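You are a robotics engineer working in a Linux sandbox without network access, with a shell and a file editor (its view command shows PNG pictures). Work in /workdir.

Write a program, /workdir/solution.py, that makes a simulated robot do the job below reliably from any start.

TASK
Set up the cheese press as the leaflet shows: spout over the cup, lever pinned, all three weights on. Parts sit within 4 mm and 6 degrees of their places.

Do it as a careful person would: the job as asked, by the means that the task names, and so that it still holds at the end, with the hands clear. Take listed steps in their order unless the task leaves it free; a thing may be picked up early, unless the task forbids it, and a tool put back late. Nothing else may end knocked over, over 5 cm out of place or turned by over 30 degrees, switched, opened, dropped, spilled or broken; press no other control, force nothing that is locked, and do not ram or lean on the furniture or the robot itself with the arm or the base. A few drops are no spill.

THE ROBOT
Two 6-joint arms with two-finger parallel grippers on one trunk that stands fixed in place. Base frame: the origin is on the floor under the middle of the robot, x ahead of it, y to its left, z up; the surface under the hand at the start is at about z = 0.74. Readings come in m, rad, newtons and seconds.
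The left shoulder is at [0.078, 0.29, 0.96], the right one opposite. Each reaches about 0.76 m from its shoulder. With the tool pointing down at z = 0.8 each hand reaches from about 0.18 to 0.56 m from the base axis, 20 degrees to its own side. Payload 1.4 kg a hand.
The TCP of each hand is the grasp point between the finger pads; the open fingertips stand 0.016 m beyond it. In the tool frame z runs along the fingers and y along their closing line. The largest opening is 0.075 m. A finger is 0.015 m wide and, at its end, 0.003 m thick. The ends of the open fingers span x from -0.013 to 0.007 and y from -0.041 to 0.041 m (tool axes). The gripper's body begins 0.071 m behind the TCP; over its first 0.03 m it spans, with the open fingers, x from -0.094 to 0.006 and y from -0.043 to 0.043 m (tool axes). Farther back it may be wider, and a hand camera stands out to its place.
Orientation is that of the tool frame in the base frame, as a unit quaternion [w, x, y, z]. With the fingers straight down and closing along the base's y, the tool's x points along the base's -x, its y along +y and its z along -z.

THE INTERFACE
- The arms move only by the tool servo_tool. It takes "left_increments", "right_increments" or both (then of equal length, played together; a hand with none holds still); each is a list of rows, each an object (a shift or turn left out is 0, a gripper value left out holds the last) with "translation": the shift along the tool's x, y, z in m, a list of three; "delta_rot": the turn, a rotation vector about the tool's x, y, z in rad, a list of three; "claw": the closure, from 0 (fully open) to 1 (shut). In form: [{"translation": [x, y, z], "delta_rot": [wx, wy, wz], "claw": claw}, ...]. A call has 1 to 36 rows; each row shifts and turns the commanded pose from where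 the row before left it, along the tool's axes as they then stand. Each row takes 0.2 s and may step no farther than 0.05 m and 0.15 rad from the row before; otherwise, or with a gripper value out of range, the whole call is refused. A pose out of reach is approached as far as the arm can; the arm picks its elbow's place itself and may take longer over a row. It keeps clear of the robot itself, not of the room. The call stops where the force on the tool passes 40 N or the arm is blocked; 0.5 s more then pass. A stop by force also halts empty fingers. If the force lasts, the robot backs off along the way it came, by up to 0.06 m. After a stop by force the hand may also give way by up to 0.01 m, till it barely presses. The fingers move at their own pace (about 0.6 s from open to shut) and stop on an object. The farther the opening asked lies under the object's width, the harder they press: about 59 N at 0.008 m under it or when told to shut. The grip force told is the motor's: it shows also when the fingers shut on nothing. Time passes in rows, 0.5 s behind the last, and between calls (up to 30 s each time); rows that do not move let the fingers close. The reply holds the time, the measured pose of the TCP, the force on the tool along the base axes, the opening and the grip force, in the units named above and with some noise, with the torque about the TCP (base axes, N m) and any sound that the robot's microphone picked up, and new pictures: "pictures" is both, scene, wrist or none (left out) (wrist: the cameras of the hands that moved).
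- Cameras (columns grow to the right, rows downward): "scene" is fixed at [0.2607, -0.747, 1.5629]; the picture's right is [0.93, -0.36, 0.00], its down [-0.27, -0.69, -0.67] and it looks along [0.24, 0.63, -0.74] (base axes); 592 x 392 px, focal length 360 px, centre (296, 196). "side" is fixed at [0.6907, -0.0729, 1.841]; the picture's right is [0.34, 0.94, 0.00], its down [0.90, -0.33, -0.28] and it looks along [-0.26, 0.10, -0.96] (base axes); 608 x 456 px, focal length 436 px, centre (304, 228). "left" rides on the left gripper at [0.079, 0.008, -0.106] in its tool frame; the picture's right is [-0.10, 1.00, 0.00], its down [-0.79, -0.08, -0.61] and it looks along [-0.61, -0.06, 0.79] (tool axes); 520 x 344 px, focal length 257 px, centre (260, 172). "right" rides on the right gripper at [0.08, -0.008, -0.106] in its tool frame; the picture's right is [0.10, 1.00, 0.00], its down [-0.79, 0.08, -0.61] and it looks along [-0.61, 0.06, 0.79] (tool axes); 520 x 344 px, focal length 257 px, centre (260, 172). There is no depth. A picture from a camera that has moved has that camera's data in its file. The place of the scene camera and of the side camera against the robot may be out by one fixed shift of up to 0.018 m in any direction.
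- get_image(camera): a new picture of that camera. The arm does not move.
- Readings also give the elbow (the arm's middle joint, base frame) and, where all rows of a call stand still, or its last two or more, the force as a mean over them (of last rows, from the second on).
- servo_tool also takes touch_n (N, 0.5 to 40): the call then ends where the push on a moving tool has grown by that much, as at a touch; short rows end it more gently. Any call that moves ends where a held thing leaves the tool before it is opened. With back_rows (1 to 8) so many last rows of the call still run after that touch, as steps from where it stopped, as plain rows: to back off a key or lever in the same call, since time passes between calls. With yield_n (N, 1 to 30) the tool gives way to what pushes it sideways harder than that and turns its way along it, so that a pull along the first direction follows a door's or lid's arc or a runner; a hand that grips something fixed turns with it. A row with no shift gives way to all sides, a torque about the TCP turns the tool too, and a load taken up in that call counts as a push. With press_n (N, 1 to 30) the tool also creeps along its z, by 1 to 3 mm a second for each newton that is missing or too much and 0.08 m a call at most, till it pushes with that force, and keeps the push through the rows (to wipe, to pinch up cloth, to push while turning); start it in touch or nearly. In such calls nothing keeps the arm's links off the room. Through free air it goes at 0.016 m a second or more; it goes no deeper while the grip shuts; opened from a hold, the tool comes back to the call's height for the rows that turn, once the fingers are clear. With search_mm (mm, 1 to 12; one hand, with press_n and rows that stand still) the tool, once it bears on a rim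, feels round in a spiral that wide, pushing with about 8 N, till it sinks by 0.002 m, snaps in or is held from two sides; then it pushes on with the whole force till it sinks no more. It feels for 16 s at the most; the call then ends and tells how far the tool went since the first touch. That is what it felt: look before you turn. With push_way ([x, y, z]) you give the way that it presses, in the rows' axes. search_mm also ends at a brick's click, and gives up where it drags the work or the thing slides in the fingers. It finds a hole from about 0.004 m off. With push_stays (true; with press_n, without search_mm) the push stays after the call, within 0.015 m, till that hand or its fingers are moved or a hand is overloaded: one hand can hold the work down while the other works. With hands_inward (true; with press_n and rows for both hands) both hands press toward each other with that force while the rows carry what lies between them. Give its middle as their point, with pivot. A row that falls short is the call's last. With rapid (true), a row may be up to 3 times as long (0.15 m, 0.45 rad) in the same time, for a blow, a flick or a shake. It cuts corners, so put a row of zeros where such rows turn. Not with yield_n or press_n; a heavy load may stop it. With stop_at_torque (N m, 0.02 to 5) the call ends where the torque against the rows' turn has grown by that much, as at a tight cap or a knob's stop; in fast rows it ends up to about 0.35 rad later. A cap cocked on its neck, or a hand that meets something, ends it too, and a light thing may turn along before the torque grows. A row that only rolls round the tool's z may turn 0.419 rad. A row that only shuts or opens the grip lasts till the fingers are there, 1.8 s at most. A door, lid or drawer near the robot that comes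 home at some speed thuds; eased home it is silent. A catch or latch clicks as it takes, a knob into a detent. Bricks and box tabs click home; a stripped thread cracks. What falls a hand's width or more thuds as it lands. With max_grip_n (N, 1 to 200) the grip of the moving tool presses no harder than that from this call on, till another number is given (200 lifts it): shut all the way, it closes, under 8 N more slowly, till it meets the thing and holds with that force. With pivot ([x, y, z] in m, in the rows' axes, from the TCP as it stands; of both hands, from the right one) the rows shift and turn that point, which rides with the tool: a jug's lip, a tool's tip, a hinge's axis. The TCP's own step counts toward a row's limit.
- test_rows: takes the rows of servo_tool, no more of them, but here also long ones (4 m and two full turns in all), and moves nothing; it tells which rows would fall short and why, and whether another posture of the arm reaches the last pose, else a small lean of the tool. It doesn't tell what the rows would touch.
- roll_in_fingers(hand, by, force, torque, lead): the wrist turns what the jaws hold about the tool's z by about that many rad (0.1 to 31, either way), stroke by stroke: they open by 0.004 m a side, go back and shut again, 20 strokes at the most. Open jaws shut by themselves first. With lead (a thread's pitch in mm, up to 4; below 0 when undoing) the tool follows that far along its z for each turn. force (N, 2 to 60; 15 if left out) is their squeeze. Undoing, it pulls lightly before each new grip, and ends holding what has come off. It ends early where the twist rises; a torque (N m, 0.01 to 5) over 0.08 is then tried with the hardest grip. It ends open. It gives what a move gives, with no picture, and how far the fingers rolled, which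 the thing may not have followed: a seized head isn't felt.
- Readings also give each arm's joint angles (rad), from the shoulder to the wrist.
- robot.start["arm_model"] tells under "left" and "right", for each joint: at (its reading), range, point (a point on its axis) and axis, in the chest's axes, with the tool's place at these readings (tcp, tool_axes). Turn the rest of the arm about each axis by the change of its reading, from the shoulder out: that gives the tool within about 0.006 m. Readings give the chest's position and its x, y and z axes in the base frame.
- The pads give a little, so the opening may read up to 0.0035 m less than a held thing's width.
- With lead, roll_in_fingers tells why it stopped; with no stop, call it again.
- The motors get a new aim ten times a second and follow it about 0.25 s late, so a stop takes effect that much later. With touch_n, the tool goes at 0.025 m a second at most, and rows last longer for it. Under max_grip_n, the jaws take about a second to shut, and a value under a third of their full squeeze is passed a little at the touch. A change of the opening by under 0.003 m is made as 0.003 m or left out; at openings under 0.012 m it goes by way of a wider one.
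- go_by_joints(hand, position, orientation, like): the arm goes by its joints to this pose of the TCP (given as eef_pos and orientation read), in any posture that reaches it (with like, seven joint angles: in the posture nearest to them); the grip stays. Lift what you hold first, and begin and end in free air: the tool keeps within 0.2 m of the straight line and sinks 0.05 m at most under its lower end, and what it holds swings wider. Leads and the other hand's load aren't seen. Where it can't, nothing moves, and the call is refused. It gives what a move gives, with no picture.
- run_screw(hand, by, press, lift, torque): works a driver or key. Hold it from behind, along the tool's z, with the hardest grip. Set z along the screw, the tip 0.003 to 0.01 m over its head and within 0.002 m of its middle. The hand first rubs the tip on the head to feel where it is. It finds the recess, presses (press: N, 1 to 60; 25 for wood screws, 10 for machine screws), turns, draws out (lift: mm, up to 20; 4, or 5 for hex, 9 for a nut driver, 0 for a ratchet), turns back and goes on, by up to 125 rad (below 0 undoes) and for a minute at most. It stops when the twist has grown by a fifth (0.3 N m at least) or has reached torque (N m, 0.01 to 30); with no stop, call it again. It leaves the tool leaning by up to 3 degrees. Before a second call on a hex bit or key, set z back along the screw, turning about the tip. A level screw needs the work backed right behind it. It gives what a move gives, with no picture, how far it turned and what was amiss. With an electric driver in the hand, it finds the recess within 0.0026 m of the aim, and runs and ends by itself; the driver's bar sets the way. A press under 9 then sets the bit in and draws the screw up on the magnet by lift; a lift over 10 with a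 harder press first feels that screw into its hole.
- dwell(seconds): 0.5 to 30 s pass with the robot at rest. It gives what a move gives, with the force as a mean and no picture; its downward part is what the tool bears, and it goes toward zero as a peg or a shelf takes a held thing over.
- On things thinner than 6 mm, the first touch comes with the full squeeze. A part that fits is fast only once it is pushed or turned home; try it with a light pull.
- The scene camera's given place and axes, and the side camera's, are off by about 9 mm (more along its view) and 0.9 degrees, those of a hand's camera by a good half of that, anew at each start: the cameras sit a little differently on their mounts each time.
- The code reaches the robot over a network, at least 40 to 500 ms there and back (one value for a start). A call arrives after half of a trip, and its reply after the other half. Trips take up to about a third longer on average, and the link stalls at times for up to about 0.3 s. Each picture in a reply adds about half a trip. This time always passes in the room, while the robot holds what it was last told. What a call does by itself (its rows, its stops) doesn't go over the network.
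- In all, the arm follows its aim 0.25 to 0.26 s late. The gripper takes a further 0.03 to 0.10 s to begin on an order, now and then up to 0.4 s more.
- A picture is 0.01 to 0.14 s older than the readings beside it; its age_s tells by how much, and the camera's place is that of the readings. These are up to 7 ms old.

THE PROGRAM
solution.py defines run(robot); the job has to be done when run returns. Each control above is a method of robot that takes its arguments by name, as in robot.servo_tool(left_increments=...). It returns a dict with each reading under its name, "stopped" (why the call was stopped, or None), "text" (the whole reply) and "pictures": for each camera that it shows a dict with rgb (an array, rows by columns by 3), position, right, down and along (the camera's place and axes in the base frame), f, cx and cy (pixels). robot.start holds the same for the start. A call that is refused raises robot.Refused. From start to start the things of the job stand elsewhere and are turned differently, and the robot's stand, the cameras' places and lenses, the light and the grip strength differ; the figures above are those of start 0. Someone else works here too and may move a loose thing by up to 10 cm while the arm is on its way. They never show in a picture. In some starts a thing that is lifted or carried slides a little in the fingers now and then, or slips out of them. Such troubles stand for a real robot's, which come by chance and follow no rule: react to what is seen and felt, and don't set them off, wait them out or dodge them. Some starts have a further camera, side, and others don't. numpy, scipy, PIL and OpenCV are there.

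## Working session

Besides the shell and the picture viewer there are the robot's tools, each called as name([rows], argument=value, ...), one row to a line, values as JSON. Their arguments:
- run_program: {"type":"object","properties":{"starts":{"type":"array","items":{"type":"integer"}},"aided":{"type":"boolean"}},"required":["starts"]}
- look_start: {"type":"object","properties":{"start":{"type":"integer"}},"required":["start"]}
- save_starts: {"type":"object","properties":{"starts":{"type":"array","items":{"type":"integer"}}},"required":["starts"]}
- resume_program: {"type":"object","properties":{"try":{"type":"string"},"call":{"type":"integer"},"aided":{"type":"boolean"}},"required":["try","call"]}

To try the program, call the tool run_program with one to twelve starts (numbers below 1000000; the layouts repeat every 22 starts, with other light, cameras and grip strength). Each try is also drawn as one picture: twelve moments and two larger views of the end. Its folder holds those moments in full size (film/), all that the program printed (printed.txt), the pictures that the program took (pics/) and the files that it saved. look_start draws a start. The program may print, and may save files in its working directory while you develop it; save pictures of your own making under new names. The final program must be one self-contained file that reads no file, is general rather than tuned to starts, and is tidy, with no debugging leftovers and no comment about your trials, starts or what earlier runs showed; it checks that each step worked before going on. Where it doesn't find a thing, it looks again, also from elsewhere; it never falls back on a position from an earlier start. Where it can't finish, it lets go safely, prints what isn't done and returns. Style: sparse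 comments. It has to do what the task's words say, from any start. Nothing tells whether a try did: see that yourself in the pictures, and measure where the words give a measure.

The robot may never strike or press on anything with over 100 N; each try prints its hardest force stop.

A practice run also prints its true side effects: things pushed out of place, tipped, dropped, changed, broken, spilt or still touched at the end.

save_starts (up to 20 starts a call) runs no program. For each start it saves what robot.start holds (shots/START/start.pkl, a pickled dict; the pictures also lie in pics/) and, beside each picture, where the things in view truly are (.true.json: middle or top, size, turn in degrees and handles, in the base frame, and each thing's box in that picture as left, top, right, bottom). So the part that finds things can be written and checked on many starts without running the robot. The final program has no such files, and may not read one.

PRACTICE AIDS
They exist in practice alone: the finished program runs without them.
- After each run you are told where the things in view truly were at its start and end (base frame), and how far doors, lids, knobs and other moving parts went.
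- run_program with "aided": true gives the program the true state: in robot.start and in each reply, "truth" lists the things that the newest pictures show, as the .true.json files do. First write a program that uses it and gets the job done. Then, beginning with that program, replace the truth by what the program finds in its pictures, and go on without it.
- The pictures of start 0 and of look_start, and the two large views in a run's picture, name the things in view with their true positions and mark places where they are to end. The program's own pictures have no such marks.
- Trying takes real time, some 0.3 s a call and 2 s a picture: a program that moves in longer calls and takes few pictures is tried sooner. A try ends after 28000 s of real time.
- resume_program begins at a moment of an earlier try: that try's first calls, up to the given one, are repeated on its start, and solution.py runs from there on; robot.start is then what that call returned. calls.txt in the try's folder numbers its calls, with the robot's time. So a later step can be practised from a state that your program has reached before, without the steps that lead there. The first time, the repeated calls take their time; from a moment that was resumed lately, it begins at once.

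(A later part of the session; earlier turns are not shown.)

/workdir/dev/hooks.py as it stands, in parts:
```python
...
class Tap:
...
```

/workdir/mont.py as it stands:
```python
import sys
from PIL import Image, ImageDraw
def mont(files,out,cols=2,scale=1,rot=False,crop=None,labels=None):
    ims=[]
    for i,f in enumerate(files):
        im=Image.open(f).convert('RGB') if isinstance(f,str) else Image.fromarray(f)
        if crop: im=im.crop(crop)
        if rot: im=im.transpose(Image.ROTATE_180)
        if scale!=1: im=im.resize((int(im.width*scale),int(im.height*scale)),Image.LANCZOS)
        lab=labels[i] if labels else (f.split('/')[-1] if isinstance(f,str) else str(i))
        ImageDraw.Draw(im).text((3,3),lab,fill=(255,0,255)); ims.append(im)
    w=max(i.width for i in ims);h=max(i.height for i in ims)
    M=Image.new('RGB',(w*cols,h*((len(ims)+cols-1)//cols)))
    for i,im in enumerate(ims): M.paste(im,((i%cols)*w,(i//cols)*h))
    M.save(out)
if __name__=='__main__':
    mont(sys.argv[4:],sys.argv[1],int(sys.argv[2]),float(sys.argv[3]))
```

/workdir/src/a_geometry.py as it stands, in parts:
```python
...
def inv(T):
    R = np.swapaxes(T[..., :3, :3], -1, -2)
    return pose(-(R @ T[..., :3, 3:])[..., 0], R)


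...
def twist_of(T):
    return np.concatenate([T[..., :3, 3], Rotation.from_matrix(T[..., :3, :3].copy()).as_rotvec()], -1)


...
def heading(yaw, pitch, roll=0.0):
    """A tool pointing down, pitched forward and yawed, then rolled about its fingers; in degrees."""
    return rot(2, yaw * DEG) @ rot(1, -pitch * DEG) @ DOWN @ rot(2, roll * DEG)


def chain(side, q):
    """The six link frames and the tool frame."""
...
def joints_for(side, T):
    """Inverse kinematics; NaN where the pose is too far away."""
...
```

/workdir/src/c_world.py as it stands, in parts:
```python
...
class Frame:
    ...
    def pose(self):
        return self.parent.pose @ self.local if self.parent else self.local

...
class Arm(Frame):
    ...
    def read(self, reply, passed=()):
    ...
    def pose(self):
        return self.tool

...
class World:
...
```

```bash
cd /workdir && cat src/c_world.py src/d_body.py
```

```text
# ----------------------------- one Kalman filter over both arms and all things

def spread(mm, degrees):
    return np.diag(np.r_[np.broadcast_to(mm, 3) * MM, np.broadcast_to(degrees, 3) * DEG] ** 2)


class Frame:
    """A pose that rides on a parent frame; six states hold its error."""

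    def __init__(self, world, local, cov, parent=None):
        self.world, self.local, self.parent = world, local, parent
        self.slot = world.reserve(cov)
        world.frames.append(self)

    @property
    def pose(self):
        return self.parent.pose @ self.local if self.parent else self.local

    def sway(self):
        """Twist of this frame for each state of the filter."""
        J = adjoint(inv(self.local)) @ self.parent.sway() if self.parent else np.zeros((6, len(self.world.cov)))
        J[:, self.slot] += np.eye(6)
        return J

    def sway_against(self, other):
        return self.sway() - adjoint(inv(self.pose) @ other.pose) @ other.sway() if other else self.sway()

    def doubt(self, other=None):
        J = self.sway_against(other)
        return J @ self.world.cov @ J.T

    def correct(self, step):
        self.local = self.local @ nudge(step[self.slot])

    def remap(self, J):
        F = np.eye(J.shape[1])
        F[self.slot] = J
        self.world.cov = F @ self.world.cov @ F.T

    def loosen(self, cov, axes=None):
        """Allows for a motion, given along the axes of another pose."""
        if axes is not None:
            A = adjoint(inv(self.pose) @ axes)
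            cov = A @ cov @ A.T
        self.world.cov[self.slot, self.slot] += cov

    def attach(self, parent):
        self.remap(self.sway_against(parent))
        self.local, self.parent = inv(parent.pose) @ self.pose if parent else self.pose, parent

    def reset(self, local, cov, parent=None):
        self.world.cov[self.slot] = self.world.cov[:, self.slot] = 0
        self.world.cov[self.slot, self.slot] = cov
        self.local, self.parent = local, parent


class Thing(Frame):
    def __init__(self, world, name, kind):
        super().__init__(world, EYE, spread(1, 1))
        self.name, self.kind, self.shape = name, kind, SHAPES[kind]
        self.known = self.fitted = False

    @property
    def middle(self):
        return apply(self.pose, self.shape.middle)

    def upright_axes(self):
        return pose(self.middle)


LINK_MASSES = [(1, (0, 0, 0.13), 1.3), (2, (0.12, 0, 0.055), 1.0), (3, (0.02, 0, -0.05), 0.85), (6, (-0.04, 0, -0.1), 0.6)]
PLAYING, PLAY = [0, 4], np.array([0.14, 0.09]) * DEG
DRIFT = spread(0.6, 0.12)


class Arm(Frame):
    """The true tool frame: joint offsets, backlash, sag, a shifted and leaning foot, and a drifting rest."""

    def __init__(self, world, name, start):
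        super().__init__(world, EYE, DRIFT)
        self.name, self.side = name, 1 if name == 'right' else -1
        self.play, self.held, self.q = np.zeros(2), None, None
        frames = chain(self.side, np.delete(start[name + '_joint angles'], 2))
        self.foot, self.rest = pose(frames[0][:3, 3]), self.torques(frames)
        self.errors = np.r_[np.zeros(6), PLAY * 0.75, 0.8e-3, 0.4e-3, 4e-3, 0, 0, 0, 0, -0.5 * DEG, 0]
        L = np.diag(np.r_[np.array([0.5, 0.6, 0.8, 3.2, 2, 3.2]) * DEG, PLAY / 3, 0.4e-3, 1.2e-3, 2.5e-3,
                          [5 * MM] * 3, 0.3 * DEG, 0.5 * DEG, 0])
        L[11:14, :6] = -frames[6][:3, :3] @ jacobian(self.side, frames)[:3] @ L[:6, :6]
        self.error_slot = world.reserve(L @ L.T)
        self.read(start)
        self.aim, self.opening, self.bias = self.q.copy(), self.width, np.zeros(6)
        picture = start['pictures'][name]
        axes = Rotation.from_matrix(np.c_[picture['right'], picture['down'], picture['along']]).as_matrix()
        mount = inv(chain(self.side, self.q)[6]) @ pose(picture['position'], axes)
        self.camera = Frame(world, mount, spread((3.5, 4, 6), 0.35), self)
        self.lens = picture['f'], np.array([picture['cx'], picture['cy']]) - 0.5, np.array(picture['rgb'].shape[1::-1])

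    def read(self, reply, passed=()):
        q = np.delete(reply[self.name + '_joint angles'], 2)
        frames = chain(self.side, q)
        w, x, y, z = reply[self.name + '_orientation']
        told = pose(reply[self.name + '_eef_pos'], Rotation.from_quat([x, y, z, w]).as_matrix())
        trust = np.array([3.5] * 3 + [0.7] * 3)
        J = jacobian(self.side, frames) * trust[:, None]
        q = q + np.linalg.solve(J.T @ J + np.eye(6), J.T @ (trust * twist_of(inv(frames[6]) @ told)))
        if self.q is not None:
            self.travel([np.where(np.abs(p - q) > 0.012, p, np.nan) for p in passed] + [q])
        self.q, self.width = q, reply[self.name + '_width']
        self.force = np.array(reply[self.name + '_contact_force'])
        self.refresh()

    def travel(self, path):
        last, length = self.q, 0.0
        for q in path:
            q = np.where(np.isnan(q), last, q)
            self.play = np.clip(self.play - (q - last)[PLAYING] / PLAY, -1, 1)
            last, length = q, length + norm(q - last)
        keep = math.exp(-length / 1.5)
        self.local = nudge(keep * twist_of(self.local))
        self.world.cov[self.slot] *= keep
        self.world.cov[:, self.slot] *= keep
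        self.loosen((1 - keep ** 2) * DRIFT + spread(0.12, 0.03))

    def torques(self, frames, own=True):
        """Gravity's torque on the three joints that bear it."""
        masses = LINK_MASSES * own + [(6, (0, 0, 0), MASS[self.held.kind] if self.held else 0)]
        return np.stack([sum(9.81 * mass * np.cross(frames[j][..., :3, 1], UP)[..., None, :] @ (
            frames[link][..., :3, :] @ np.r_[at, 1] - frames[j][..., :3, 3])[..., None]
            for link, at, mass in masses if link >= j)[..., 0, 0] for j in (1, 2, 3)], -1)

    def refresh(self):
        self.gains = np.eye(6, 11)
        self.gains[PLAYING, [6, 7]] = self.play
        self.gains[[1, 2, 3], [8, 9, 10]] = self.torques(chain(self.side, self.q)) - self.rest
        self.offset = self.gains @ self.errors[:11]
        self.lean = self.foot @ nudge(self.errors[11:]) @ inv(self.foot)
        self.links = self.frames(self.q)
        self.tool = self.links[6] @ self.local

    def frames(self, q):
        return [self.lean @ T for T in chain(self.side, q + self.offset)]

    def solve(self, T):
        """Joint readings at which the tool truly stands at T."""
        return joints_for(self.side, inv(self.lean) @ T @ inv(self.local)) - self.offset

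    @property
    def pose(self):
        return self.tool

    def sway(self):
        J = super().sway()
        J[:, self.error_slot] = np.c_[jacobian(self.side, self.links) @ self.gains, adjoint(inv(self.tool) @ self.foot)]
        return J

    def correct(self, step):
        super().correct(step)
        self.errors = self.errors + step[self.error_slot]
        self.refresh()


MASS = {'cup': 0.04, 'pan': 0.08, 'mold': 0.15, 'follower': 0.05, 'post': 0.12, 'bar': 0.06, 'plunger': 0.03,
        'lever': 0.06, 'pin': 0.03, 'spindle': 0.04, 'weight': 0.2}
NAMES = ['base', 'rack', 'cup', 'pan', 'mold', 'follower', 'post', 'bar', 'plunger', 'lever', 'pin', 'spindle',
         'weight 1', 'weight 2', 'weight 3']


class World:
    def __init__(self, start):
        self.cov, self.frames = np.zeros((0, 0)), []
        self.left, self.right = self.arms = [Arm(self, name, start) for name in ('left', 'right')]
        self.things = {name: Thing(self, name, name.split()[0]) for name in NAMES}
        self.base = self.things['base']
        self.random = np.random.default_rng(0)

    def reserve(self, cov):
        n = len(self.cov)
        self.cov = np.pad(self.cov, (0, len(cov)))
        self.cov[n:, n:] = cov
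        return slice(n, len(self.cov))

    def known(self):
        return [thing for thing in self.things.values() if thing.known]

    def other(self, arm):
        return self.left if arm is self.right else self.right

    def learn(self, J, information, gradient):
        """Takes in a measurement of the twist J @ state."""
        across = self.cov @ J.T
        gain = across @ np.linalg.inv(np.eye(len(J)) + information @ J @ across)
        step = gain @ gradient
        self.cov = self.cov - gain @ information @ across.T
        self.cov = (self.cov + self.cov.T) / 2
        for frame in self.frames:
            frame.correct(step)

    def assume(self, frame, other, T, cov):
        """Takes in that the frame stands at the pose T, as nearly as cov says in its own axes."""
        information = np.linalg.inv(cov)
        self.learn(frame.sway_against(other), information, information @ twist_of(inv(frame.pose) @ T))


# ------------------------------------------- the robot's own room, as spheres

def beads(a, b, radius, n):
    return np.c_[np.linspace(a, b, n), np.full(n, radius)] * MM


FINGER = Shape(Block([(5, 0, 16), (-8, 0, 16), (5, 3, 16), (-8, 3, 16), (7.5, 0, 10), (-13, 0, 10), (7.5, 4, 10),
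                      (-13, 4, 10), (7.5, 3, -66), (7.5, 26, -58), (7.5, 26, -66), (-70, 3, -66), (-70, 26, -66)], BLACK),
               box((-94, 9), (-36, 28), (-95, -64), BLACK))
FINGER_BEADS = np.concatenate([beads((front - r, r, z), (back + r, r, z), r, n) for z, r, front, back, n in [
    (14.5, 1.5, 6, -11, 5), (10.5, 2, 7.5, -13, 5), (5.5, 2.5, 7.5, -14, 5), (0, 3, 7.5, -18, 5), (-6, 4, 8, -23, 5),
    (-13, 5, 8, -29, 5), (-22, 6.5, 9, -36, 5), (-32, 8, 9, -45, 5), (-44, 10.5, 10, -56, 4), (-58, 13, 10, -80, 5)]])
HAND_BEADS = np.concatenate([beads((-10, y, -86), (-78, y, -86), 21, 4) for y in (-28, 0, 28)] + [
    beads((-44, 0, -112), (-44, 0, -166), 42, 3), beads((10, 0, -122), (55, 0, -116), 15, 3),
    beads((82, -7, -109), (82, 7, -109), 19, 2)])
ARM_BEADS = [(1, beads((0, 0, 0), (0, 0, 264), 46, 6)), (2, beads((20, 0, 50), (245, 0, 60), 42, 6)),
             (3, beads((0, 0, -10), (35, 0, -74), 44, 3))]
SHELF = Shape(box((-110, 160), 435, (785, 880), DARK), rod(45, (0, 1700), DARK, shift(-40)))


def hand_beads(width):
    finger = FINGER_BEADS + [0, width / 2, 0, 0]
    return np.r_[finger, finger * [1, -1, 1, 1], HAND_BEADS]


def body_beads(frames, width):
    """Centres and radii of the spheres of a whole arm; those of the links come first."""
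    groups = ARM_BEADS + [(6, hand_beads(width))]
    return (np.concatenate([apply(frames[link], b[:, :3]) for link, b in groups], -2),
            np.concatenate([b[:, 3] for _, b in groups]))


def finger_poses(T, width):
    return [T @ np.diag([1.0, side, 1, 1]) @ pose((0, width / 2, 0)) for side in (1, -1)]
```

```bash
cd /workdir && cat src/e_vision.py dev/*.py build.py S.py rl.py dv.py
```

```text
# ------------------------------------------------------------------- vision

class Eye:
    """A hand camera at some pose, and what stands in its way."""

    def __init__(self, world, arm, tool, width):
        self.world, self.arm = world, arm
        self.f, self.centre, self.size = arm.lens
        self.pose = tool @ arm.camera.local
        self.fingers = finger_poses(tool, width)
        other = world.other(arm)
        self.beads = body_beads(other.links, other.width)

    def pixels(self, P):
        return self.centre + self.f * P[..., :2] / np.maximum(P[..., 2:], 1e-3)

    def shows(self, P, screens):
        """Indices of the points that are in the picture and not behind anything."""
        C = apply(inv(self.pose), P)
        uv, eye = self.pixels(C), self.pose[:3, 3]
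        index = np.flatnonzero((C[:, 2] > 0.03) & (uv > 4).all(1) & (uv < self.size - 5).all(1))
        screens = [(FINGER, T, 2 * MM) for T in self.fingers] + [(SHELF, EYE, 0.0)] + screens
        for shape, T, grow in screens:
            near = index[self.grazes(P[index], apply(T, shape.middle)[None], shape.radius)]
            if len(near):
                back = inv(T)
                index = np.setdiff1d(index, near[shape.hides(apply(back, P[near]), apply(back, eye), grow)], True)
        return index[~self.grazes(P[index], self.beads[0], self.beads[1] + 2 * MM)]

    def grazes(self, P, centres, radii):
        eye = self.pose[:3, 3]
        ray, off = P - eye, centres - eye
        length, along = (ray * ray).sum(1)[:, None], ray @ off.T
        t = np.clip(along / length, 0, 1)
        return ((off * off).sum(1) - 2 * t * along + t * t * length < radii ** 2).any(1)

    def screens(self, without=None):
        return [(t.shape, t.pose, 0.3 * MM) for t in self.world.known() if t is not without]

    def sight(self, shape, T, screens, most=260):
        return Sight(self, shape, T, screens + [(shape, T, -0.2 * MM)], most)


class Sight:
    """The edges of one shape that one camera should see."""

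    def __init__(self, eye, shape, T, screens, most):
        self.eye, self.shape, self.T, self.screens = eye, shape, T, screens
        self.M = inv(eye.pose) @ T
        rows, weight, rim = shape.features(inv(self.M)[:3, 3])
        self.rows, self.weight, self.rim = rows, weight, rim
        stride = max(1, len(rows) // (3 * most))
        index = np.arange(0, len(rows), stride)
        index = index[eye.shows(apply(T, rows[index, 0]), screens)]
        if len(index) > most:
            stride *= len(index) / most
            index = index[np.linspace(0, len(index) - 1, most).astype(int)]
        self.rows, self.rim = rows[index], rim[index]
        self.length = np.minimum(self.project(np.zeros(6))[3] * stride, 12)
        self.weight = weight[index] * self.length

    def motion(self, P, z):
        """Pixels of points of the shape, and how they move with its twist."""
        M = self.M @ nudge(z)
        C = apply(M, P)
        D = np.zeros((len(P), 2, 3))
        D[:, 0, 0] = D[:, 1, 1] = 1
        D[:, :, 2] = -C[:, :2] / C[:, 2:]
        D = D * (self.eye.f / C[:, 2])[:, None, None] @ M[:3, :3]
        return self.eye.pixels(C), np.concatenate([D, -D @ skew(P)], 2)

    def project(self, z):
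        uv, J = self.motion(self.rows[:, 0], z)
        along = (J[:, :, :3] @ self.rows[:, 1, :, None])[..., 0]
        normal = unit(along[:, ::-1] * [-1, 1])
        out = (J[:, :, :3] @ self.rows[:, 2:].sum(1)[:, :, None])[..., 0]
        normal *= np.where((normal * out).sum(1) < 0, -1, 1)[:, None]
        return uv, normal, J, norm(along, axis=1) * STEP

    def rates(self, z):
        uv, normal, J, _ = self.project(z)
        return uv, normal, (normal[:, None] @ J)[:, 0]

    def skin(self):
        P, tints = self.shape.skin[:200], self.shape.tints[:200]
        index = self.eye.shows(apply(self.T, P), self.screens[:-1])
        return P[index], tints[index]


class View(Eye):
    """A picture that was taken."""

    def __init__(self, world, arm, picture):
        super().__init__(world, arm, arm.tool, arm.width)
        self.rgb = picture['rgb']
        self.image = cv2.GaussianBlur(self.rgb.astype(np.float32), (0, 0), 0.6)
        self.maps = None

    def edge_maps(self):
        """Edge strength in eight directions, at three degrees of blur."""
        if self.maps is None:
            gx, gy = (cv2.Sobel(self.image, cv2.CV_32F, *d) / 8 for d in ((1, 0), (0, 1)))
            xx, yy, xy = (np.einsum('ijk,ijk->ij', a, b) for a, b in ((gx, gx), (gy, gy), (gx, gy)))
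            power = [np.sqrt(np.maximum(c * c * xx + s * s * yy + 2 * c * s * xy, 0))
                     for c, s in ((math.cos(a), math.sin(a)) for a in np.arange(8) * math.pi / 8)]
            strength = [np.clip((power[k] - 1.7 * power[k - 4] - 3) / 15, 0, 1) for k in range(8)]
            self.maps = {}
            for r in (1, 3, 6):
                disc = cv2.getStructuringElement(cv2.MORPH_ELLIPSE, (2 * r + 1,) * 2)
                wide = [cv2.GaussianBlur(cv2.dilate(s, disc), (0, 0), 0.7 * r) for s in strength]
                maps = np.stack([m - 0.7 * cv2.blur(m, (41, 41)) for m in wide]).astype(np.float16)
                self.maps[r] = np.pad(maps, ((0, 0), (1, 1), (1, 1)), constant_values=0.1)
        return self.maps

    def nearest_edge(self, uv, normal, reach):
        """Offset of the likeliest edge along each normal, and how clear it is."""
        d = np.arange(-reach - 1.5, reach + 1.6, 0.5)
        profile = 0
        for side in (-1, 0, 1):
            X = ((uv + side * normal[:, ::-1] * [1, -1])[:, None] + d[:, None] * normal[:, None]).astype(np.float32)
            profile = profile + cv2.remap(self.image, X[..., 0], X[..., 1], cv2.INTER_LINEAR,
                                          borderMode=cv2.BORDER_REPLICATE) / 3
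        G = norm(profile[:, 4:] - profile[:, :-4], axis=2) / 2
        d, middle = d[3:-3], G[:, 1:-1]
        peak = (middle >= G[:, :-2]) & (middle > G[:, 2:]) & (middle > 4.5)
        merit = peak * np.minimum(middle, 25) * np.exp(-(d / reach) ** 2)
        i, j = np.arange(len(uv)), merit.argmax(1)
        a, b, c = G[i, j], G[i, j + 1], G[i, j + 2]
        offset = d[j] + 0.25 * np.clip((a - c) / np.minimum(a - 2 * b + c, -1e-6), -1, 1)
        return offset, (merit.max(1) > 0) * np.minimum(b / 14, 1)


def root(cov):
    values, vectors = np.linalg.eigh(cov)
    return vectors * np.sqrt(np.maximum(values, 0))


def anneal(sights, cov, random):
    """The twist within cov that lays the edges best onto those in the pictures."""
    L, parts = root(cov), []
    total = sum(s.weight.sum() for s in sights)
    for s in sights:
        uv, normal, J, _ = s.project(np.zeros(6))
        i = random.choice(len(uv), max(1, int(160 * s.weight.sum() / total)), p=s.weight / s.weight.sum())
        way = np.round(np.arctan2(normal[i, 1], normal[i, 0]) * 8 / math.pi).astype(int) % 8
        parts.append((s.eye, uv[i], way, J[i].reshape(-1, 6) @ L))

    def score(X, blur):
        merit = -0.5 * (X * X).sum(1)
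        for view, uv, way, J in parts:
            U = np.clip(uv + (X @ J.T).reshape(len(X), -1, 2) + 1.5, 0, view.size + 1).astype(int)
            merit += 0.6 * view.edge_maps()[blur][way, U[..., 1], U[..., 0]].sum(1, dtype=np.float32)
        return merit

    J = np.concatenate([p[3] for p in parts])
    _, gain, axes = np.linalg.svd(J / math.sqrt(len(J) / 2), full_matrices=False)
    X = 1.1 * random.standard_normal((3000 if gain[0] > 5 else 500, 6))
    for blur, pixels, keep in ((6, 4, 150), (6, 3, 100), (3, 2, 60), (3, 1.5, 40), (1, 1, 20), (1, 0.6, 10)):
        if blur < 6 or gain[0] > 5:
            X = X[np.argsort(-score(X, blur))[:keep]]
            Y = np.repeat(X, 600 // keep, 0)
            X = np.r_[X, Y + (random.standard_normal(Y.shape) * np.minimum(pixels / (gain + 1e-9), 0.5)) @ axes]
    return L @ X[score(X, 1).argmax()]


EDGE_TRUST = 0.3


def align(sights, cov, z):
    """Refines a twist on the nearest edges; also gives its information and the share of edges found."""
    for reach in (3.5, 2.5, 2, 2):
        found = []
        for s in sights:
            uv, normal, A = s.rates(z)
            offset, clear = s.eye.nearest_edge(uv, normal, reach)
            found.append((A, offset + A @ z, clear * s.weight))
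        A, target, weight = (np.concatenate(column) for column in zip(*found))
        for _ in range(3):
            miss = target - A @ z
            W = EDGE_TRUST * weight / (1 + (miss / (0.4 * reach)) ** 2) ** 2
            information, gradient = A.T @ (A * W[:, None]), A.T @ (W * target)
            z = cov @ np.linalg.solve(np.eye(6) + information @ cov, gradient)
    hits = weight * np.exp(-(target - A @ z) ** 2)
    return z, information, gradient, hits.sum() / sum(s.weight.sum() for s in sights)


def blur_of(sight, cov):
    """How far, in pixels, the edges may be from where they are expected."""
    A = sight.rates(np.zeros(6))[2]
    return math.sqrt(np.average(((A @ cov) * A).sum(1), weights=sight.weight))


def track(view, thing):
    """Updates the filter from one thing in one picture. True: found, False: not there, None: not in sight."""
    world, camera = view.world, view.arm.camera
    view.pose, view.fingers = camera.pose, finger_poses(view.arm.tool, view.arm.width)
    screens = view.screens(thing)
    sight = view.sight(thing.shape, thing.pose, screens)
    if sight.weight.sum() < 40:
        return None
    cov, z = thing.doubt(camera), np.zeros(6)
    if blur_of(sight, cov) > 1.3:
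        z = anneal([sight], cov, world.random)
    z, information, gradient, share = align([sight], cov, z)
    thing.share = share
    if share < 0.35:
        return False
    world.learn(thing.sway_against(camera), information, gradient)
    return True

import pickle as _pickle, time as _time


class Tap:
    def __init__(s, robot):
        s.robot, s.start, s.Refused, s.n = robot, robot.start, robot.Refused, 0
        s.f = open('log.pkl', 'wb')
        _pickle.dump(('start', {}, robot.start), s.f)

    def __getattr__(s, name):
        def call(**k):
            r = getattr(s.robot, name)(**k)
            s.n += 1
            _pickle.dump((name, k, r), s.f); s.f.flush()
            return r
        return call
def run(robot):
    robot = Tap(robot)
    w = World(robot.start)
    def go(arm, T, **k):
        q = joints_for(arm.side, T)
        if slack(q) < 0.02: print('no', arm.name, T[:3, 3]); return
        a, b = chain(arm.side, arm.aim)[6], T
        n = int(max(norm(a[:3, 3] - b[:3, 3]) / 0.03, np.abs(q - arm.aim).max() / 0.1, turn_of(inv(a) @ b) / 0.11)) + 1
        Ts = chain(arm.side, np.linspace(arm.aim, q, n + 1))[6]
        rows = [{'translation': t[:3].tolist(), 'delta_rot': t[3:].tolist()} for t in twist_of(inv(Ts[:-1]) @ Ts[1:])] + [{}]
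        r = robot.servo_tool(**{arm.name + '_increments': rows}, **k)
        arm.read(r); arm.aim = q
        if r['stopped'] or any('reach' in x for x in r): print('stop', r['stopped'], T[:3, 3]); arm.aim = arm.q.copy()
    def view(arm, x, y, z, yaw, pitch, roll=0, pic=True):
        s = arm.side
        go(arm, pose((x, -s * y, z)) @ heading(s * yaw, pitch, s * roll), **({'pictures': 'wrist'} if pic else {}))
    for arm in w.arms: view(arm, 0.32, 0.42, 1.01, 0, 0, pic=False)
    for arm in w.arms:
        o = 0.06 * -arm.side
        for v in VIEWS: view(arm, *v)
        view(arm, 0.32, 0.42, 1.01, 0, 0, pic=False)
VIEWS = [(0.42, 0.1, 1.02, 25, 15, 0), (0.38, 0.0, 1.0, 35, 18, -50), (0.5, 0.12, 1.0, 60, 32, 0), (0.4, 0.05, 1.0, -10, 25, 20), (0.48, 0.05, 1.02, 30, 28, 65), (0.42, -0.02, 1.0, 10, 40, -35), (0.36, 0.1, 1.08, 30, 25, 0), (0.25, 0.1, 1.0, 10, 4, 0), (0.27, 0.33, 1.0, 0, 4, 0), (0.26, 0.52, 1.0, 0, 4, 0), (0.42, 0.5, 1.0, -15, 12, 0), (0.4, 0.42, 1.0, 65, 16, 0), (0.48, 0.3, 1.0, 0, 13, 0), (0.42, 0.18, 1.0, -65, 16, 0), (0.56, 0.24, 1.0, 25, 28, 0)]
"""build.py [final | NAME]: concatenates src/*.py (+ dev/hooks.py + dev/NAME.py) into solution.py"""
import sys,glob
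def source(): return ''.join(open(f).read() for f in sorted(glob.glob('/workdir/src/*.py')))
if __name__=='__main__':
    s=source()
    if sys.argv[1]!='final':
        s+='\n\n'+open('/workdir/dev/hooks.py').read()
        for n in sys.argv[1:]:
            if '=' in n: s+='\n'+n+'\n'
            elif n!='dev': s+='\n\n'+open(f'/workdir/dev/{n}.py').read()
    compile(s,'solution.py','exec')
    open('/workdir/solution.py','w').write(s.rstrip()+'\n')
    print(len(s.splitlines()),'lines')
import sys,types,glob
for _f in sorted(glob.glob('/workdir/src/*.py')): exec(compile(open(_f).read(),_f,'exec'))
np.set_printoptions(precision=2,suppress=True,linewidth=170)
import pickle,glob
def load(d):
    f=open(glob.glob(f'/workdir/runs/{d}/log.pkl')[0],'rb');L=[]
    while True:
        try: L.append(pickle.load(f))
        except EOFError: return L
def pics(L): return [(i,h,r['pictures'][h]['rgb']) for i,(n,k,r) in enumerate(L) if i for h in('left','right') if h in r.get('pictures',{})]
from S import *
from rl import *
from mont import mont
import time
NAME={'cheese press base':'base','guide post':'post','cross bar':'bar','plunger':'plunger','press lever':'lever','pivot pin':'pin','weight spindle':'spindle','iron weight':'weight','follower':'follower','whey cup':'cup','curd mold':'mold','drip pan':'pan'}
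def true_poses(things):
    out={};n=0
    for t in sorted(things,key=lambda t:t['centre'][1]):
        k=NAME.get(t['name'])
        if not k: continue
        R=rot(2,t['yaw']*DEG)@rot(1,t['tilt']*DEG);sh=SHAPES[k]
        T=pose(t['centre'])@R@pose(-sh.middle)
        if not t['tilt'] and k!='pin' and abs(T[2,3]-0.74)<0.0016: T[2,3]=0.74
        if k=='weight': n+=1;k+=f' {n}'
        out[k]=T,t['tilt']
    return out
def overlay(view,things,scale=2,beads=False,dots=True):
    im=cv2.resize(view.rgb,None,fx=scale,fy=scale,interpolation=cv2.INTER_CUBIC)
    for t in things:
        s=view.sight(t.shape,t.pose,view.screens(t),most=500)
        if len(s.rows):
            for (u,v),r in zip((s.project(np.zeros(6))[0]+.5)*scale-.5,s.rim): cv2.circle(im,(int(u*16),int(v*16)),15,(0,255,255) if r else (255,0,255),-1,cv2.LINE_AA,4)
    if beads:
        for T in view.fingers:
            for so in FINGER.solids:
                for u,v in view.pixels(apply(inv(view.pose)@T,so.rows[:,0]))*scale: cv2.circle(im,(int(u),int(v)),1,(0,255,0),-1)
    return np.ascontiguousarray(im[::-1,::-1])
```

```bash
cd /workdir && cat t_track.py t_all.py t_cam.py t_err.py mont.py tl.py; ls ex v shots; cat start0/pics/000_right.json; cat shots/0/pics/000_scene.true.json | head -c 3000
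```

```text
from dv import *
import sys
def go(d,show=()):
    L=load(d);w=World(L[0][2]);tp=true_poses(L[-1][2]['truth']);views=[];ims=[]
    for k,(T,tilt) in tp.items():
        if not tilt: w.things[k].reset(T,spread((.5,.5,.1),(.05,.05,.4)));w.things[k].known=True
    t0=time.time()
    for i,(n,k,r) in enumerate(L):
        if i==0: continue
        for a in w.arms: a.read(r)
        if true_poses(r['truth']).get('base',tp['base'])[0][0,3]!=tp['base'][0][0,3]: continue
        for a in w.arms:
            if a.name in r['pictures']:
                v=View(w,a,r['pictures'][a.name]);res=[]
                for t in w.known():
                    l0=a.local.copy();ok=track(v,t)
                    if ok is not None: res.append(f"{t.name[:3]}{t.share*100:.0f}")
                v.pose=a.camera.pose;v.maps=None;views.append(v)
                if show: print(i,a.name,' '.join(res),twist_of(a.local)*1e3)
                if i in show: ims.append(overlay(v,w.known(),beads=True))
    for a in w.arms: print(d,a.name,'dq',a.errors[:6]/DEG,'t',a.errors[11:14]*1e3,a.errors[14:16]/DEG,'sag',a.errors[8:11]*1e3,'mount',a.camera.local[:3,3]*1e3)
    print('time',time.time()-t0)
    if ims: mont(ims,'v/a.png',2,0.75)
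    return w,views
if __name__=='__main__': go(sys.argv[1],[int(x) for x in sys.argv[2:]])
from t_track import *
out={}
for s in (0,2,4,8,9,13,16,18):
    w,views=go(f'006_start{s}')
    X=[]
    for v in views:
        for t in w.known():
            P=t.shape.skin;i=v.shows(apply(t.pose,P),v.screens(t))
            if len(i)<20: continue
            uv=v.pixels(apply(inv(v.pose)@t.pose,P[i])).round().astype(int);c=v.image[uv[:,1],uv[:,0]]
            X.append(np.c_[c,t.shape.tints[i],np.full(len(i),NAMES.index(t.name)),np.full(len(i),v.arm.side)][:60])
        P=np.c_[np.random.uniform(w.base.pose[0,3]-.2,w.base.pose[0,3]+.15,300),np.random.uniform(-.5,.5,300),np.full(300,.74)]
        i=v.shows(P,[(t.shape,t.pose,0.004) for t in w.known()]);uv=v.pixels(apply(inv(v.pose),P[i])).round().astype(int);c=v.image[uv[:,1],uv[:,0]]
        X.append(np.c_[c,np.zeros(len(i)),np.full(len(i),-1),np.full(len(i),v.arm.side)])
    out[s]=np.concatenate(X)
pickle.dump(out,open('ex/colours.pkl','wb'))
for s,X in out.items():
    for side in(-1,1): print(s,side,*[np.median(X[(X[:,3]==k)&(X[:,5]==side),:3],0).astype(int) for k in range(7)])
from dv import *
import S
out={}
for s in (0,2,4,8,9,13,16,18):
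    L=load(f'006_start{s}');w=World(L[0][2]);tp=true_poses(L[-1][2]['truth'])
    for a in w.arms: w.cov[a.error_slot.start+6:a.error_slot.start+9,a.error_slot.start+6:a.error_slot.start+9]*=4
    for k,(T,tilt) in tp.items():
        if not tilt: w.things[k].reset(T,spread((.4,.4,.1),(.05,.05,.3)));w.things[k].known=True
    for rep in range(2):
      rec={'left':[],'right':[]}
      for i,(n,k,r) in enumerate(L):
        if i==0: continue
        for a in w.arms: a.read(r)
        if true_poses(r['truth']).get('base',tp['base'])[0][0,3]!=tp['base'][0][0,3]: continue
        for a in w.arms:
            if a.name in r['pictures']:
                v=View(w,a,r['pictures'][a.name]);a.loosen(spread(2,.6))
                for t in w.known(): track(v,t)
                rec[a.name].append((a.q.copy(),a.play.copy(),a.camera.pose,a.camera.doubt()))
    for a in w.arms:
        w0=World(L[0][2]);out[s,a.name]=(getattr(w0,a.name).camera.local,rec[a.name])
pickle.dump(out,open('ex/cam6.pkl','wb'))
from dv import *
from scipy.optimize import least_squares
D=pickle.load(open('ex/cam6.pkl','rb'))
def chain2(side,q,E):
    steps = [(shift(60, -300 * side, 960), rot(2, side * q[:,0])), (shift(20), rot(1, q[:,1])),
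             (shift(z=264), rot(1, q[:,2] - HALF)), (shift(245, 0, 60), rot(1, q[:,3] - HALF)),
             (shift(z=-74), rot(0, -side * (q[:,4] - HALF))), (EYE, rot(2, -side * q[:,5]))]
    T=EYE
    for (o,t),e in zip(steps,E): T=T@o@nudge(e)@t
    return T@FLANGE
class A: held=None
def fit(key,groups,show=False):
    mount,rec=D[key];side=1 if key[1]=='right' else -1
    q=np.array([r[0] for r in rec]);play=np.array([r[1] for r in rec]);C=np.array([r[2] for r in rec])
    Wh=np.array([np.linalg.inv(np.linalg.cholesky(r[3]+spread(.25,.04))) for r in rec]);tau=Arm.torques(A,chain(side,q))
    sd={'dq':[3*DEG]*6,'t':[.03]*3,'mt':[.01]*3,'mr':[.4*DEG]*3,'play':[.15*DEG]*2,'sag':[.003,.003,.01],'tr':[4*DEG]*3,'br':[1*DEG]*2,'len':[.003]*3,'gain':[.01]*6,'ax':[1*DEG]*8}
    def un(x):
        o={k:np.zeros(len(v)) for k,v in sd.items()};i=0
        for g in groups: o[g]=x[i:i+len(sd[g])]*sd[g];i+=len(sd[g])
        return o
    def res(x,raw=False):
        o=un(x);Q=q+o['dq']+o['gain']*(q-q.mean(0));Q[:,[0,4]]+=play*o['play'];Q[:,1:4]+=(tau-tau.mean(0))*o['sag']
        E=np.zeros((6,6));E[0,:3]=o['t'];E[0,3:5]=o['br'];E[2,2],E[3,0],E[4,2]=o['len'];E[1,3],E[2,3],E[2,5],E[3,3],E[3,5],E[4,5],E[5,4],E[5,3]=o['ax']
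        T=chain2(side,Q,E)@nudge(np.r_[0,0,0,o['tr']])@mount@nudge(np.r_[o['mt'],o['mr']])
        e=twist_of(inv(C)@T)
        return e if raw else np.r_[(Wh@e[:,:,None]).ravel(),x]
    f=least_squares(res,np.zeros(sum(len(sd[g]) for g in groups)));o=un(f.x)
    if show: print(key,'%.0f'%(2*f.cost),*[f'{g} {o[g]/(DEG if g in("dq","mr","play","tr","br","ax") else MM)}' for g in groups])
    return 2*f.cost
if __name__=='__main__':
    B=['dq','t','mt','mr']
    for g in [B,B+['play'],B+['play','sag'],B+['play','tr'],B+['play','br'],B+['play','len'],B+['play','gain'],B+['play','ax'],['tr','t','mt','mr','play'],B+['play','sag','tr','br','len','gain','ax']]:
        print(g,np.array([fit(k,g) for k in D]).round().astype(int))
    for k in D: fit(k,B+['play','sag'],True)
import sys
from PIL import Image, ImageDraw
def mont(files,out,cols=2,scale=1,rot=False,crop=None,labels=None):
    ims=[]
    for i,f in enumerate(files):
        im=Image.open(f).convert('RGB') if isinstance(f,str) else Image.fromarray(f)
        if crop: im=im.crop(crop)
        if rot: im=im.transpose(Image.ROTATE_180)
        if scale!=1: im=im.resize((int(im.width*scale),int(im.height*scale)),Image.LANCZOS)
        lab=labels[i] if labels else (f.split('/')[-1] if isinstance(f,str) else str(i))
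        ImageDraw.Draw(im).text((3,3),lab,fill=(255,0,255)); ims.append(im)
    w=max(i.width for i in ims);h=max(i.height for i in ims)
    M=Image.new('RGB',(w*cols,h*((len(ims)+cols-1)//cols)))
    for i,im in enumerate(ims): M.paste(im,((i%cols)*w,(i//cols)*h))
    M.save(out)
if __name__=='__main__':
    mont(sys.argv[4:],sys.argv[1],int(sys.argv[2]),float(sys.argv[3]))
import json,pickle,glob,numpy as np
def start(s): return pickle.load(open(f'/workdir/shots/{s}/start.pkl','rb'))
def truth(s):
    T={}
    for f in glob.glob(f'/workdir/shots/{s}/pics/*.true.json'):
        for t in json.load(open(f))['things']:
            T[(t['name'],tuple(t['centre']))]=t
    return [T[k] for k in sorted(T)]
def ray(p,uv):
    d=p['along']+p['right']*(uv[0]-p['cx'])/p['f']+p['down']*(uv[1]-p['cy'])/p['f']
    return np.array(p['position']),d/np.linalg.norm(d)
def tri(rs):
    A=sum(np.eye(3)-np.outer(d,d) for o,d in rs); b=sum((np.eye(3)-np.outer(d,d))@o for o,d in rs)
    return np.linalg.solve(A,b)
ex:
D.json
ba.py
ba2.py
ba3.py
cal.pkl
cam6.pkl
cam_005_start0.pkl
cam_005_start14.pkl
cam_005_start5.pkl
cams.pkl
colours.pkl
crops.py
eng.py
err.py
err2.py
err3.py
kin.py
lib0.py
lib1.py
mod.py
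ov.py

shots:
0
1
10
1000
1001
1002
1003
11
12
13
14
15
16
17
18
19
2
20
21
22
26
29
3
31
38
4
40
5
6
60
62
7
8
9

v:
a.png
b.png
m0.png
m1.png
m2.png
{"position": [0.1817, -0.0848, 1.0916], "right": [-0.0974, 0.9951, -0.0161], "down": [0.7941, 0.0876, 0.6015], "along": [0.6, 0.0458, -0.7986], "f": 257.3, "cx": 260.0, "cy": 172.0, "age_s": 0.018}{"time_s": 0.0, "things": [{"name": "cheese press base", "centre": [0.456, 0.08, 0.844], "size": [0.27, 0.233, 0.208], "yaw": -93.0, "tilt": 0, "foot_top_z": [0.74, 0.948], "box": [223, 109, 306, 213]}, {"name": "whey cup", "centre": [0.269, 0.141, 0.757], "size": [0.054, 0.054, 0.034], "yaw": 34.0, "tilt": 0, "foot_top_z": [0.74, 0.774], "box": [189, 174, 208, 188]}, {"name": "drip pan", "centre": [0.362, 0.351, 0.75], "size": [0.12, 0.16, 0.02], "yaw": -96.0, "tilt": 0, "foot_top_z": [0.74, 0.76], "box": [212, 125, 236, 149]}, {"name": "curd mold", "centre": [0.565, 0.394, 0.77], "size": [0.088, 0.088, 0.06], "yaw": -19.0, "tilt": 0, "foot_top_z": [0.74, 0.8], "box": [250, 103, 273, 128]}, {"name": "follower", "centre": [0.263, -0.025, 0.757], "size": [0.078, 0.076, 0.034], "yaw": -35.0, "tilt": 0, "foot_top_z": [0.74, 0.774], "box": [195, 208, 222, 230]}, {"name": "guide post", "centre": [0.659, -0.431, 0.831], "size": [0.034, 0.046, 0.182], "yaw": -35.0, "tilt": 0, "foot_top_z": [0.74, 0.922], "box": [390, 244, 417, 298]}, {"name": "cross bar", "centre": [0.355, -0.249, 0.749], "size": [0.236, 0.052, 0.018], "yaw": -84.0, "tilt": 0, "foot_top_z": [0.74, 0.758], "box": [235, 232, 289, 312]}, {"name": "plunger", "centre": [0.581, -0.417, 0.78], "size": [0.022, 0.034, 0.08], "yaw": 13.0, "tilt": 0, "foot_top_z": [0.74, 0.82], "box": [360, 274, 379, 302]}, {"name": "press lever", "centre": [0.431, -0.242, 0.75], "size": [0.326, 0.014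, 0.02], "yaw": -86.0, "tilt": 0, "foot_top_z": [0.74, 0.76], "box": [261, 214, 316, 312]}, {"name": "pivot pin", "centre": [0.259, 0.057, 0.749], "size": [0.021, 0.066, 0.018], "yaw": -86.0, "tilt": 0, "foot_top_z": [0.74, 0.758], "box": [190, 195, 212, 206]}, {"name": "weight spindle", "centre": [0.568, -0.108, 0.78], "size": [0.04, 0.039, 0.08], "yaw": 150.0, "tilt": 0, "foot_top_z": [0.74, 0.82], "box": [307, 193, 320, 213]}, {"name": "iron weight", "centre": [0.252, -0.152, 0.748], "size": [0.052, 0.052, 0.016], "yaw": -16.0, "tilt": 0, "foot_top_z": [0.74, 0.755], "box": [204, 243, 224, 262]}, {"name": "iron weight", "centre": [0.267, -0.25, 0.748], "size": [0.052, 0.052, 0.016], "yaw": -92.0, "tilt": 0, "foot_top_z": [0.74, 0.755], "box": [217, 270, 238, 291]}, {"name": "iron weight", "centre": [0.281, -0.43, 0.748], "size": [0.052, 0.052, 0.016], "yaw": -65.0, "tilt": 0, "foot_top_z": [0.74, 0.755], "box": [241, 331, 264, 356]}]}
```

View /workdir/start0/pics/000_scene.png

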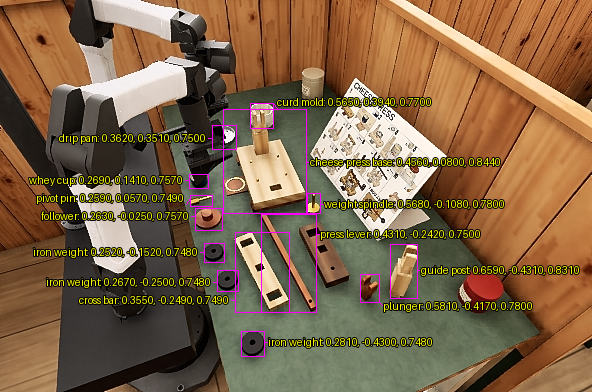

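```bash
cd /workdir && cat > dev/fric.py <<'EOF'
def run(robot):
    robot = Tap(robot)
    w = World(robot.start)
    out = []
    def play(tag, paths, **k):
        args = {}
        for arm, Q in zip(w.arms, paths):
            Ts = chain(arm.side, np.r_[[arm.aim], Q])[6]
            args[arm.name + '_increments'] = [{'translation': t[:3].tolist(), 'delta_rot': t[3:].tolist()} for t in twist_of(inv(Ts[:-1]) @ Ts[1:])]
            arm.aim = np.array(Q[-1])
        t0 = _time.time()
        r = robot.servo_tool(**args, **k)
        for arm in w.arms: arm.read(r)
        if r['stopped']: print(tag, r['stopped'])
        out.append((tag, [a.aim.copy() for a in w.arms], [a.q.copy() for a in w.arms], _time.time() - t0, len(paths[0]), r['clock']))
    Q0 = [joints_for(-1, pose((0.45, 0.36, 1.02)) @ heading(-10, 25, 0)), joints_for(1, pose((0.6, -0.3, 1.06)) @ heading(10, 55, 0))]
    play('go', [np.linspace(a.aim, q, 25)[1:] for a, q in zip(w.arms, Q0)])
    sg = np.array([1, 1, -1, 1, 1, 1]) * 1e-3
    for s, n in ((1, 36), (3, 18)):
        for d in (1, -1):
            for i in range(n): play(f'step{s}', [[a.aim + d * s * sg] for a in w.arms])
    rg = np.random.default_rng(0)
    for i in range(14):
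        o = rg.uniform(-3, 3, 6) * 1e-3
        play('runup', [[q + o - x * sg for x in (20, 40, 40, 40, 30, 20, 10, 0)] for q in Q0])
    for i in range(14):
        o = rg.uniform(-3, 3, 6) * 1e-3
        play('runfast', [[q + o - x * sg for x in (40, 40, 40, 0)] for q in Q0])
    F = np.array([2.5, 7, 7, 4, 4, 4])
    for i in range(14):
        o = rg.uniform(-3, 3, 6) * 1e-3
        play('dither', [[q + o - x * sg * F for x in (4, 4, -3, -3, 2.2, 2.2, -1.7, -1.7, 1.3, 1.3, -1, -1, 0)] for q in Q0])
    for i in range(4): play('still', [[a.aim] * 5 for a in w.arms])
    _pickle.dump(out, open('fric.pkl', 'wb'))
EOF
python build.py fric
```

```text
899 lines
```

run_program(starts=[0,4], aided=true)

```text
start 0: the program ran to its end; ended at 191 s after 155 calls; force stops 0; side effects: none; picture: runs/007_start0/film.png
truly, at the start (base frame, m): cheese press base middle [0.456, 0.08, 0.844], turned -93.0 degrees; whey cup middle [0.269, 0.141, 0.757], turned 34.0 degrees; drip pan middle [0.362, 0.351, 0.75], turned -96.0 degrees; curd mold middle [0.565, 0.394, 0.77], turned -19.0 degrees; follower middle [0.263, -0.025, 0.757], turned -35.0 degrees; guide post middle [0.659, -0.431, 0.831], turned -35.0 degrees; cross bar middle [0.355, -0.249, 0.749], turned -84.0 degrees; plunger middle [0.581, -0.417, 0.78], turned 13.0 degrees; press lever middle [0.431, -0.242, 0.75], turned -86.0 degrees; pivot pin middle [0.259, 0.057, 0.749], turned -86.0 degrees; weight spindle middle [0.568, -0.108, 0.78], turned 150.0 degrees; iron weight middle [0.252, -0.152, 0.748], turned -16.0 degrees; iron weight middle [0.267, -0.25, 0.748], turned -92.0 degrees; iron weight middle [0.281, -0.43, 0.748], turned -65.0 degrees
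truly, at the end (base frame, m): cheese press base middle [0.456, 0.08, 0.844], turned -93.0 degrees; whey cup middle [0.269, 0.141, 0.757], turned 34.0 degrees; drip pan middle [0.362, 0.351, 0.75], turned -96.0 degrees; curd mold middle [0.565, 0.394, 0.77], turned -19.0 degrees; follower middle [0.263, -0.025, 0.757], turned -35.0 degrees; guide post middle [0.659, -0.431, 0.831], turned -35.0 degrees; cross bar middle [0.355, -0.249, 0.749], turned -84.0 degrees; plunger middle [0.581, -0.417, 0.78], turned 13.0 degrees; press lever middle [0.431, -0.242, 0.75], turned -86.0 degrees; pivot pin middle [0.259, 0.057, 0.749], turned -86.0 degrees; weight spindle middle [0.568, -0.108, 0.78], turned 150.0 degrees; iron weight middle [0.252, -0.152, 0.748], turned -16.0 degrees; iron weight middle [0.267, -0.25, 0.748], turned -92.0 degrees; iron weight middle [0.281, -0.43, 0.748], turned -65.0 degrees; leaflet middle [0.776, -0.06, 0.873], turned -86.0 degrees; cheese wax tin middle [0.835, -0.52, 0.777], turned -106.0 degrees

start 4: the program ran to its end; ended at 208 s after 155 calls; force stops 0; side effects: none; picture: runs/007_start4/film.png
truly, at the start (base frame, m): cheese press base middle [0.494, 0.06, 0.844], turned -90.0 degrees; whey cup middle [0.317, 0.127, 0.757], turned 168.0 degrees; drip pan middle [0.32, 0.298, 0.75], turned 2.0 degrees; curd mold middle [0.463, 0.286, 0.77], turned 108.0 degrees; follower middle [0.335, -0.007, 0.757], turned -105.0 degrees; guide post middle [0.682, 0.037, 0.831], turned -74.0 degrees; cross bar middle [0.434, -0.289, 0.749], turned 89.0 degrees; plunger middle [0.633, -0.421, 0.78], turned -51.0 degrees; press lever middle [0.52, -0.277, 0.75], turned -90.0 degrees; pivot pin middle [0.45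, 0.448, 0.749], turned 54.0 degrees; weight spindle middle [0.681, -0.331, 0.754], turned -84.0 degrees; iron weight middle [0.327, -0.165, 0.748], turned -131.0 degrees; iron weight middle [0.343, -0.272, 0.748], turned 136.0 degrees; iron weight middle [0.329, -0.489, 0.748], turned 66.0 degrees
truly, at the end (base frame, m): cheese press base middle [0.494, 0.06, 0.844], turned -90.0 degrees; whey cup middle [0.317, 0.127, 0.757], turned 168.0 degrees; drip pan middle [0.32, 0.298, 0.75], turned 2.0 degrees; curd mold middle [0.463, 0.286, 0.77], turned 108.0 degrees; follower middle [0.335, -0.007, 0.757], turned -105.0 degrees; guide post middle [0.682, 0.037, 0.831], turned -74.0 degrees; cross bar middle [0.434, -0.289, 0.749], turned 89.0 degrees; plunger middle [0.633, -0.421, 0.78], turned -51.0 degrees; press lever middle [0.52, -0.277, 0.75], turned -90.0 degrees; pivot pin middle [0.45, 0.448, 0.749], turned 54.0 degrees; weight spindle middle [0.681, -0.331, 0.754], turned -84.0 degrees; iron weight middle [0.327, -0.165, 0.748], turned -131.0 degrees; iron weight middle [0.343, -0.272, 0.748], turned 136.0 degrees; iron weight middle [0.329, -0.489, 0.748], turned 66.0 degrees
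```

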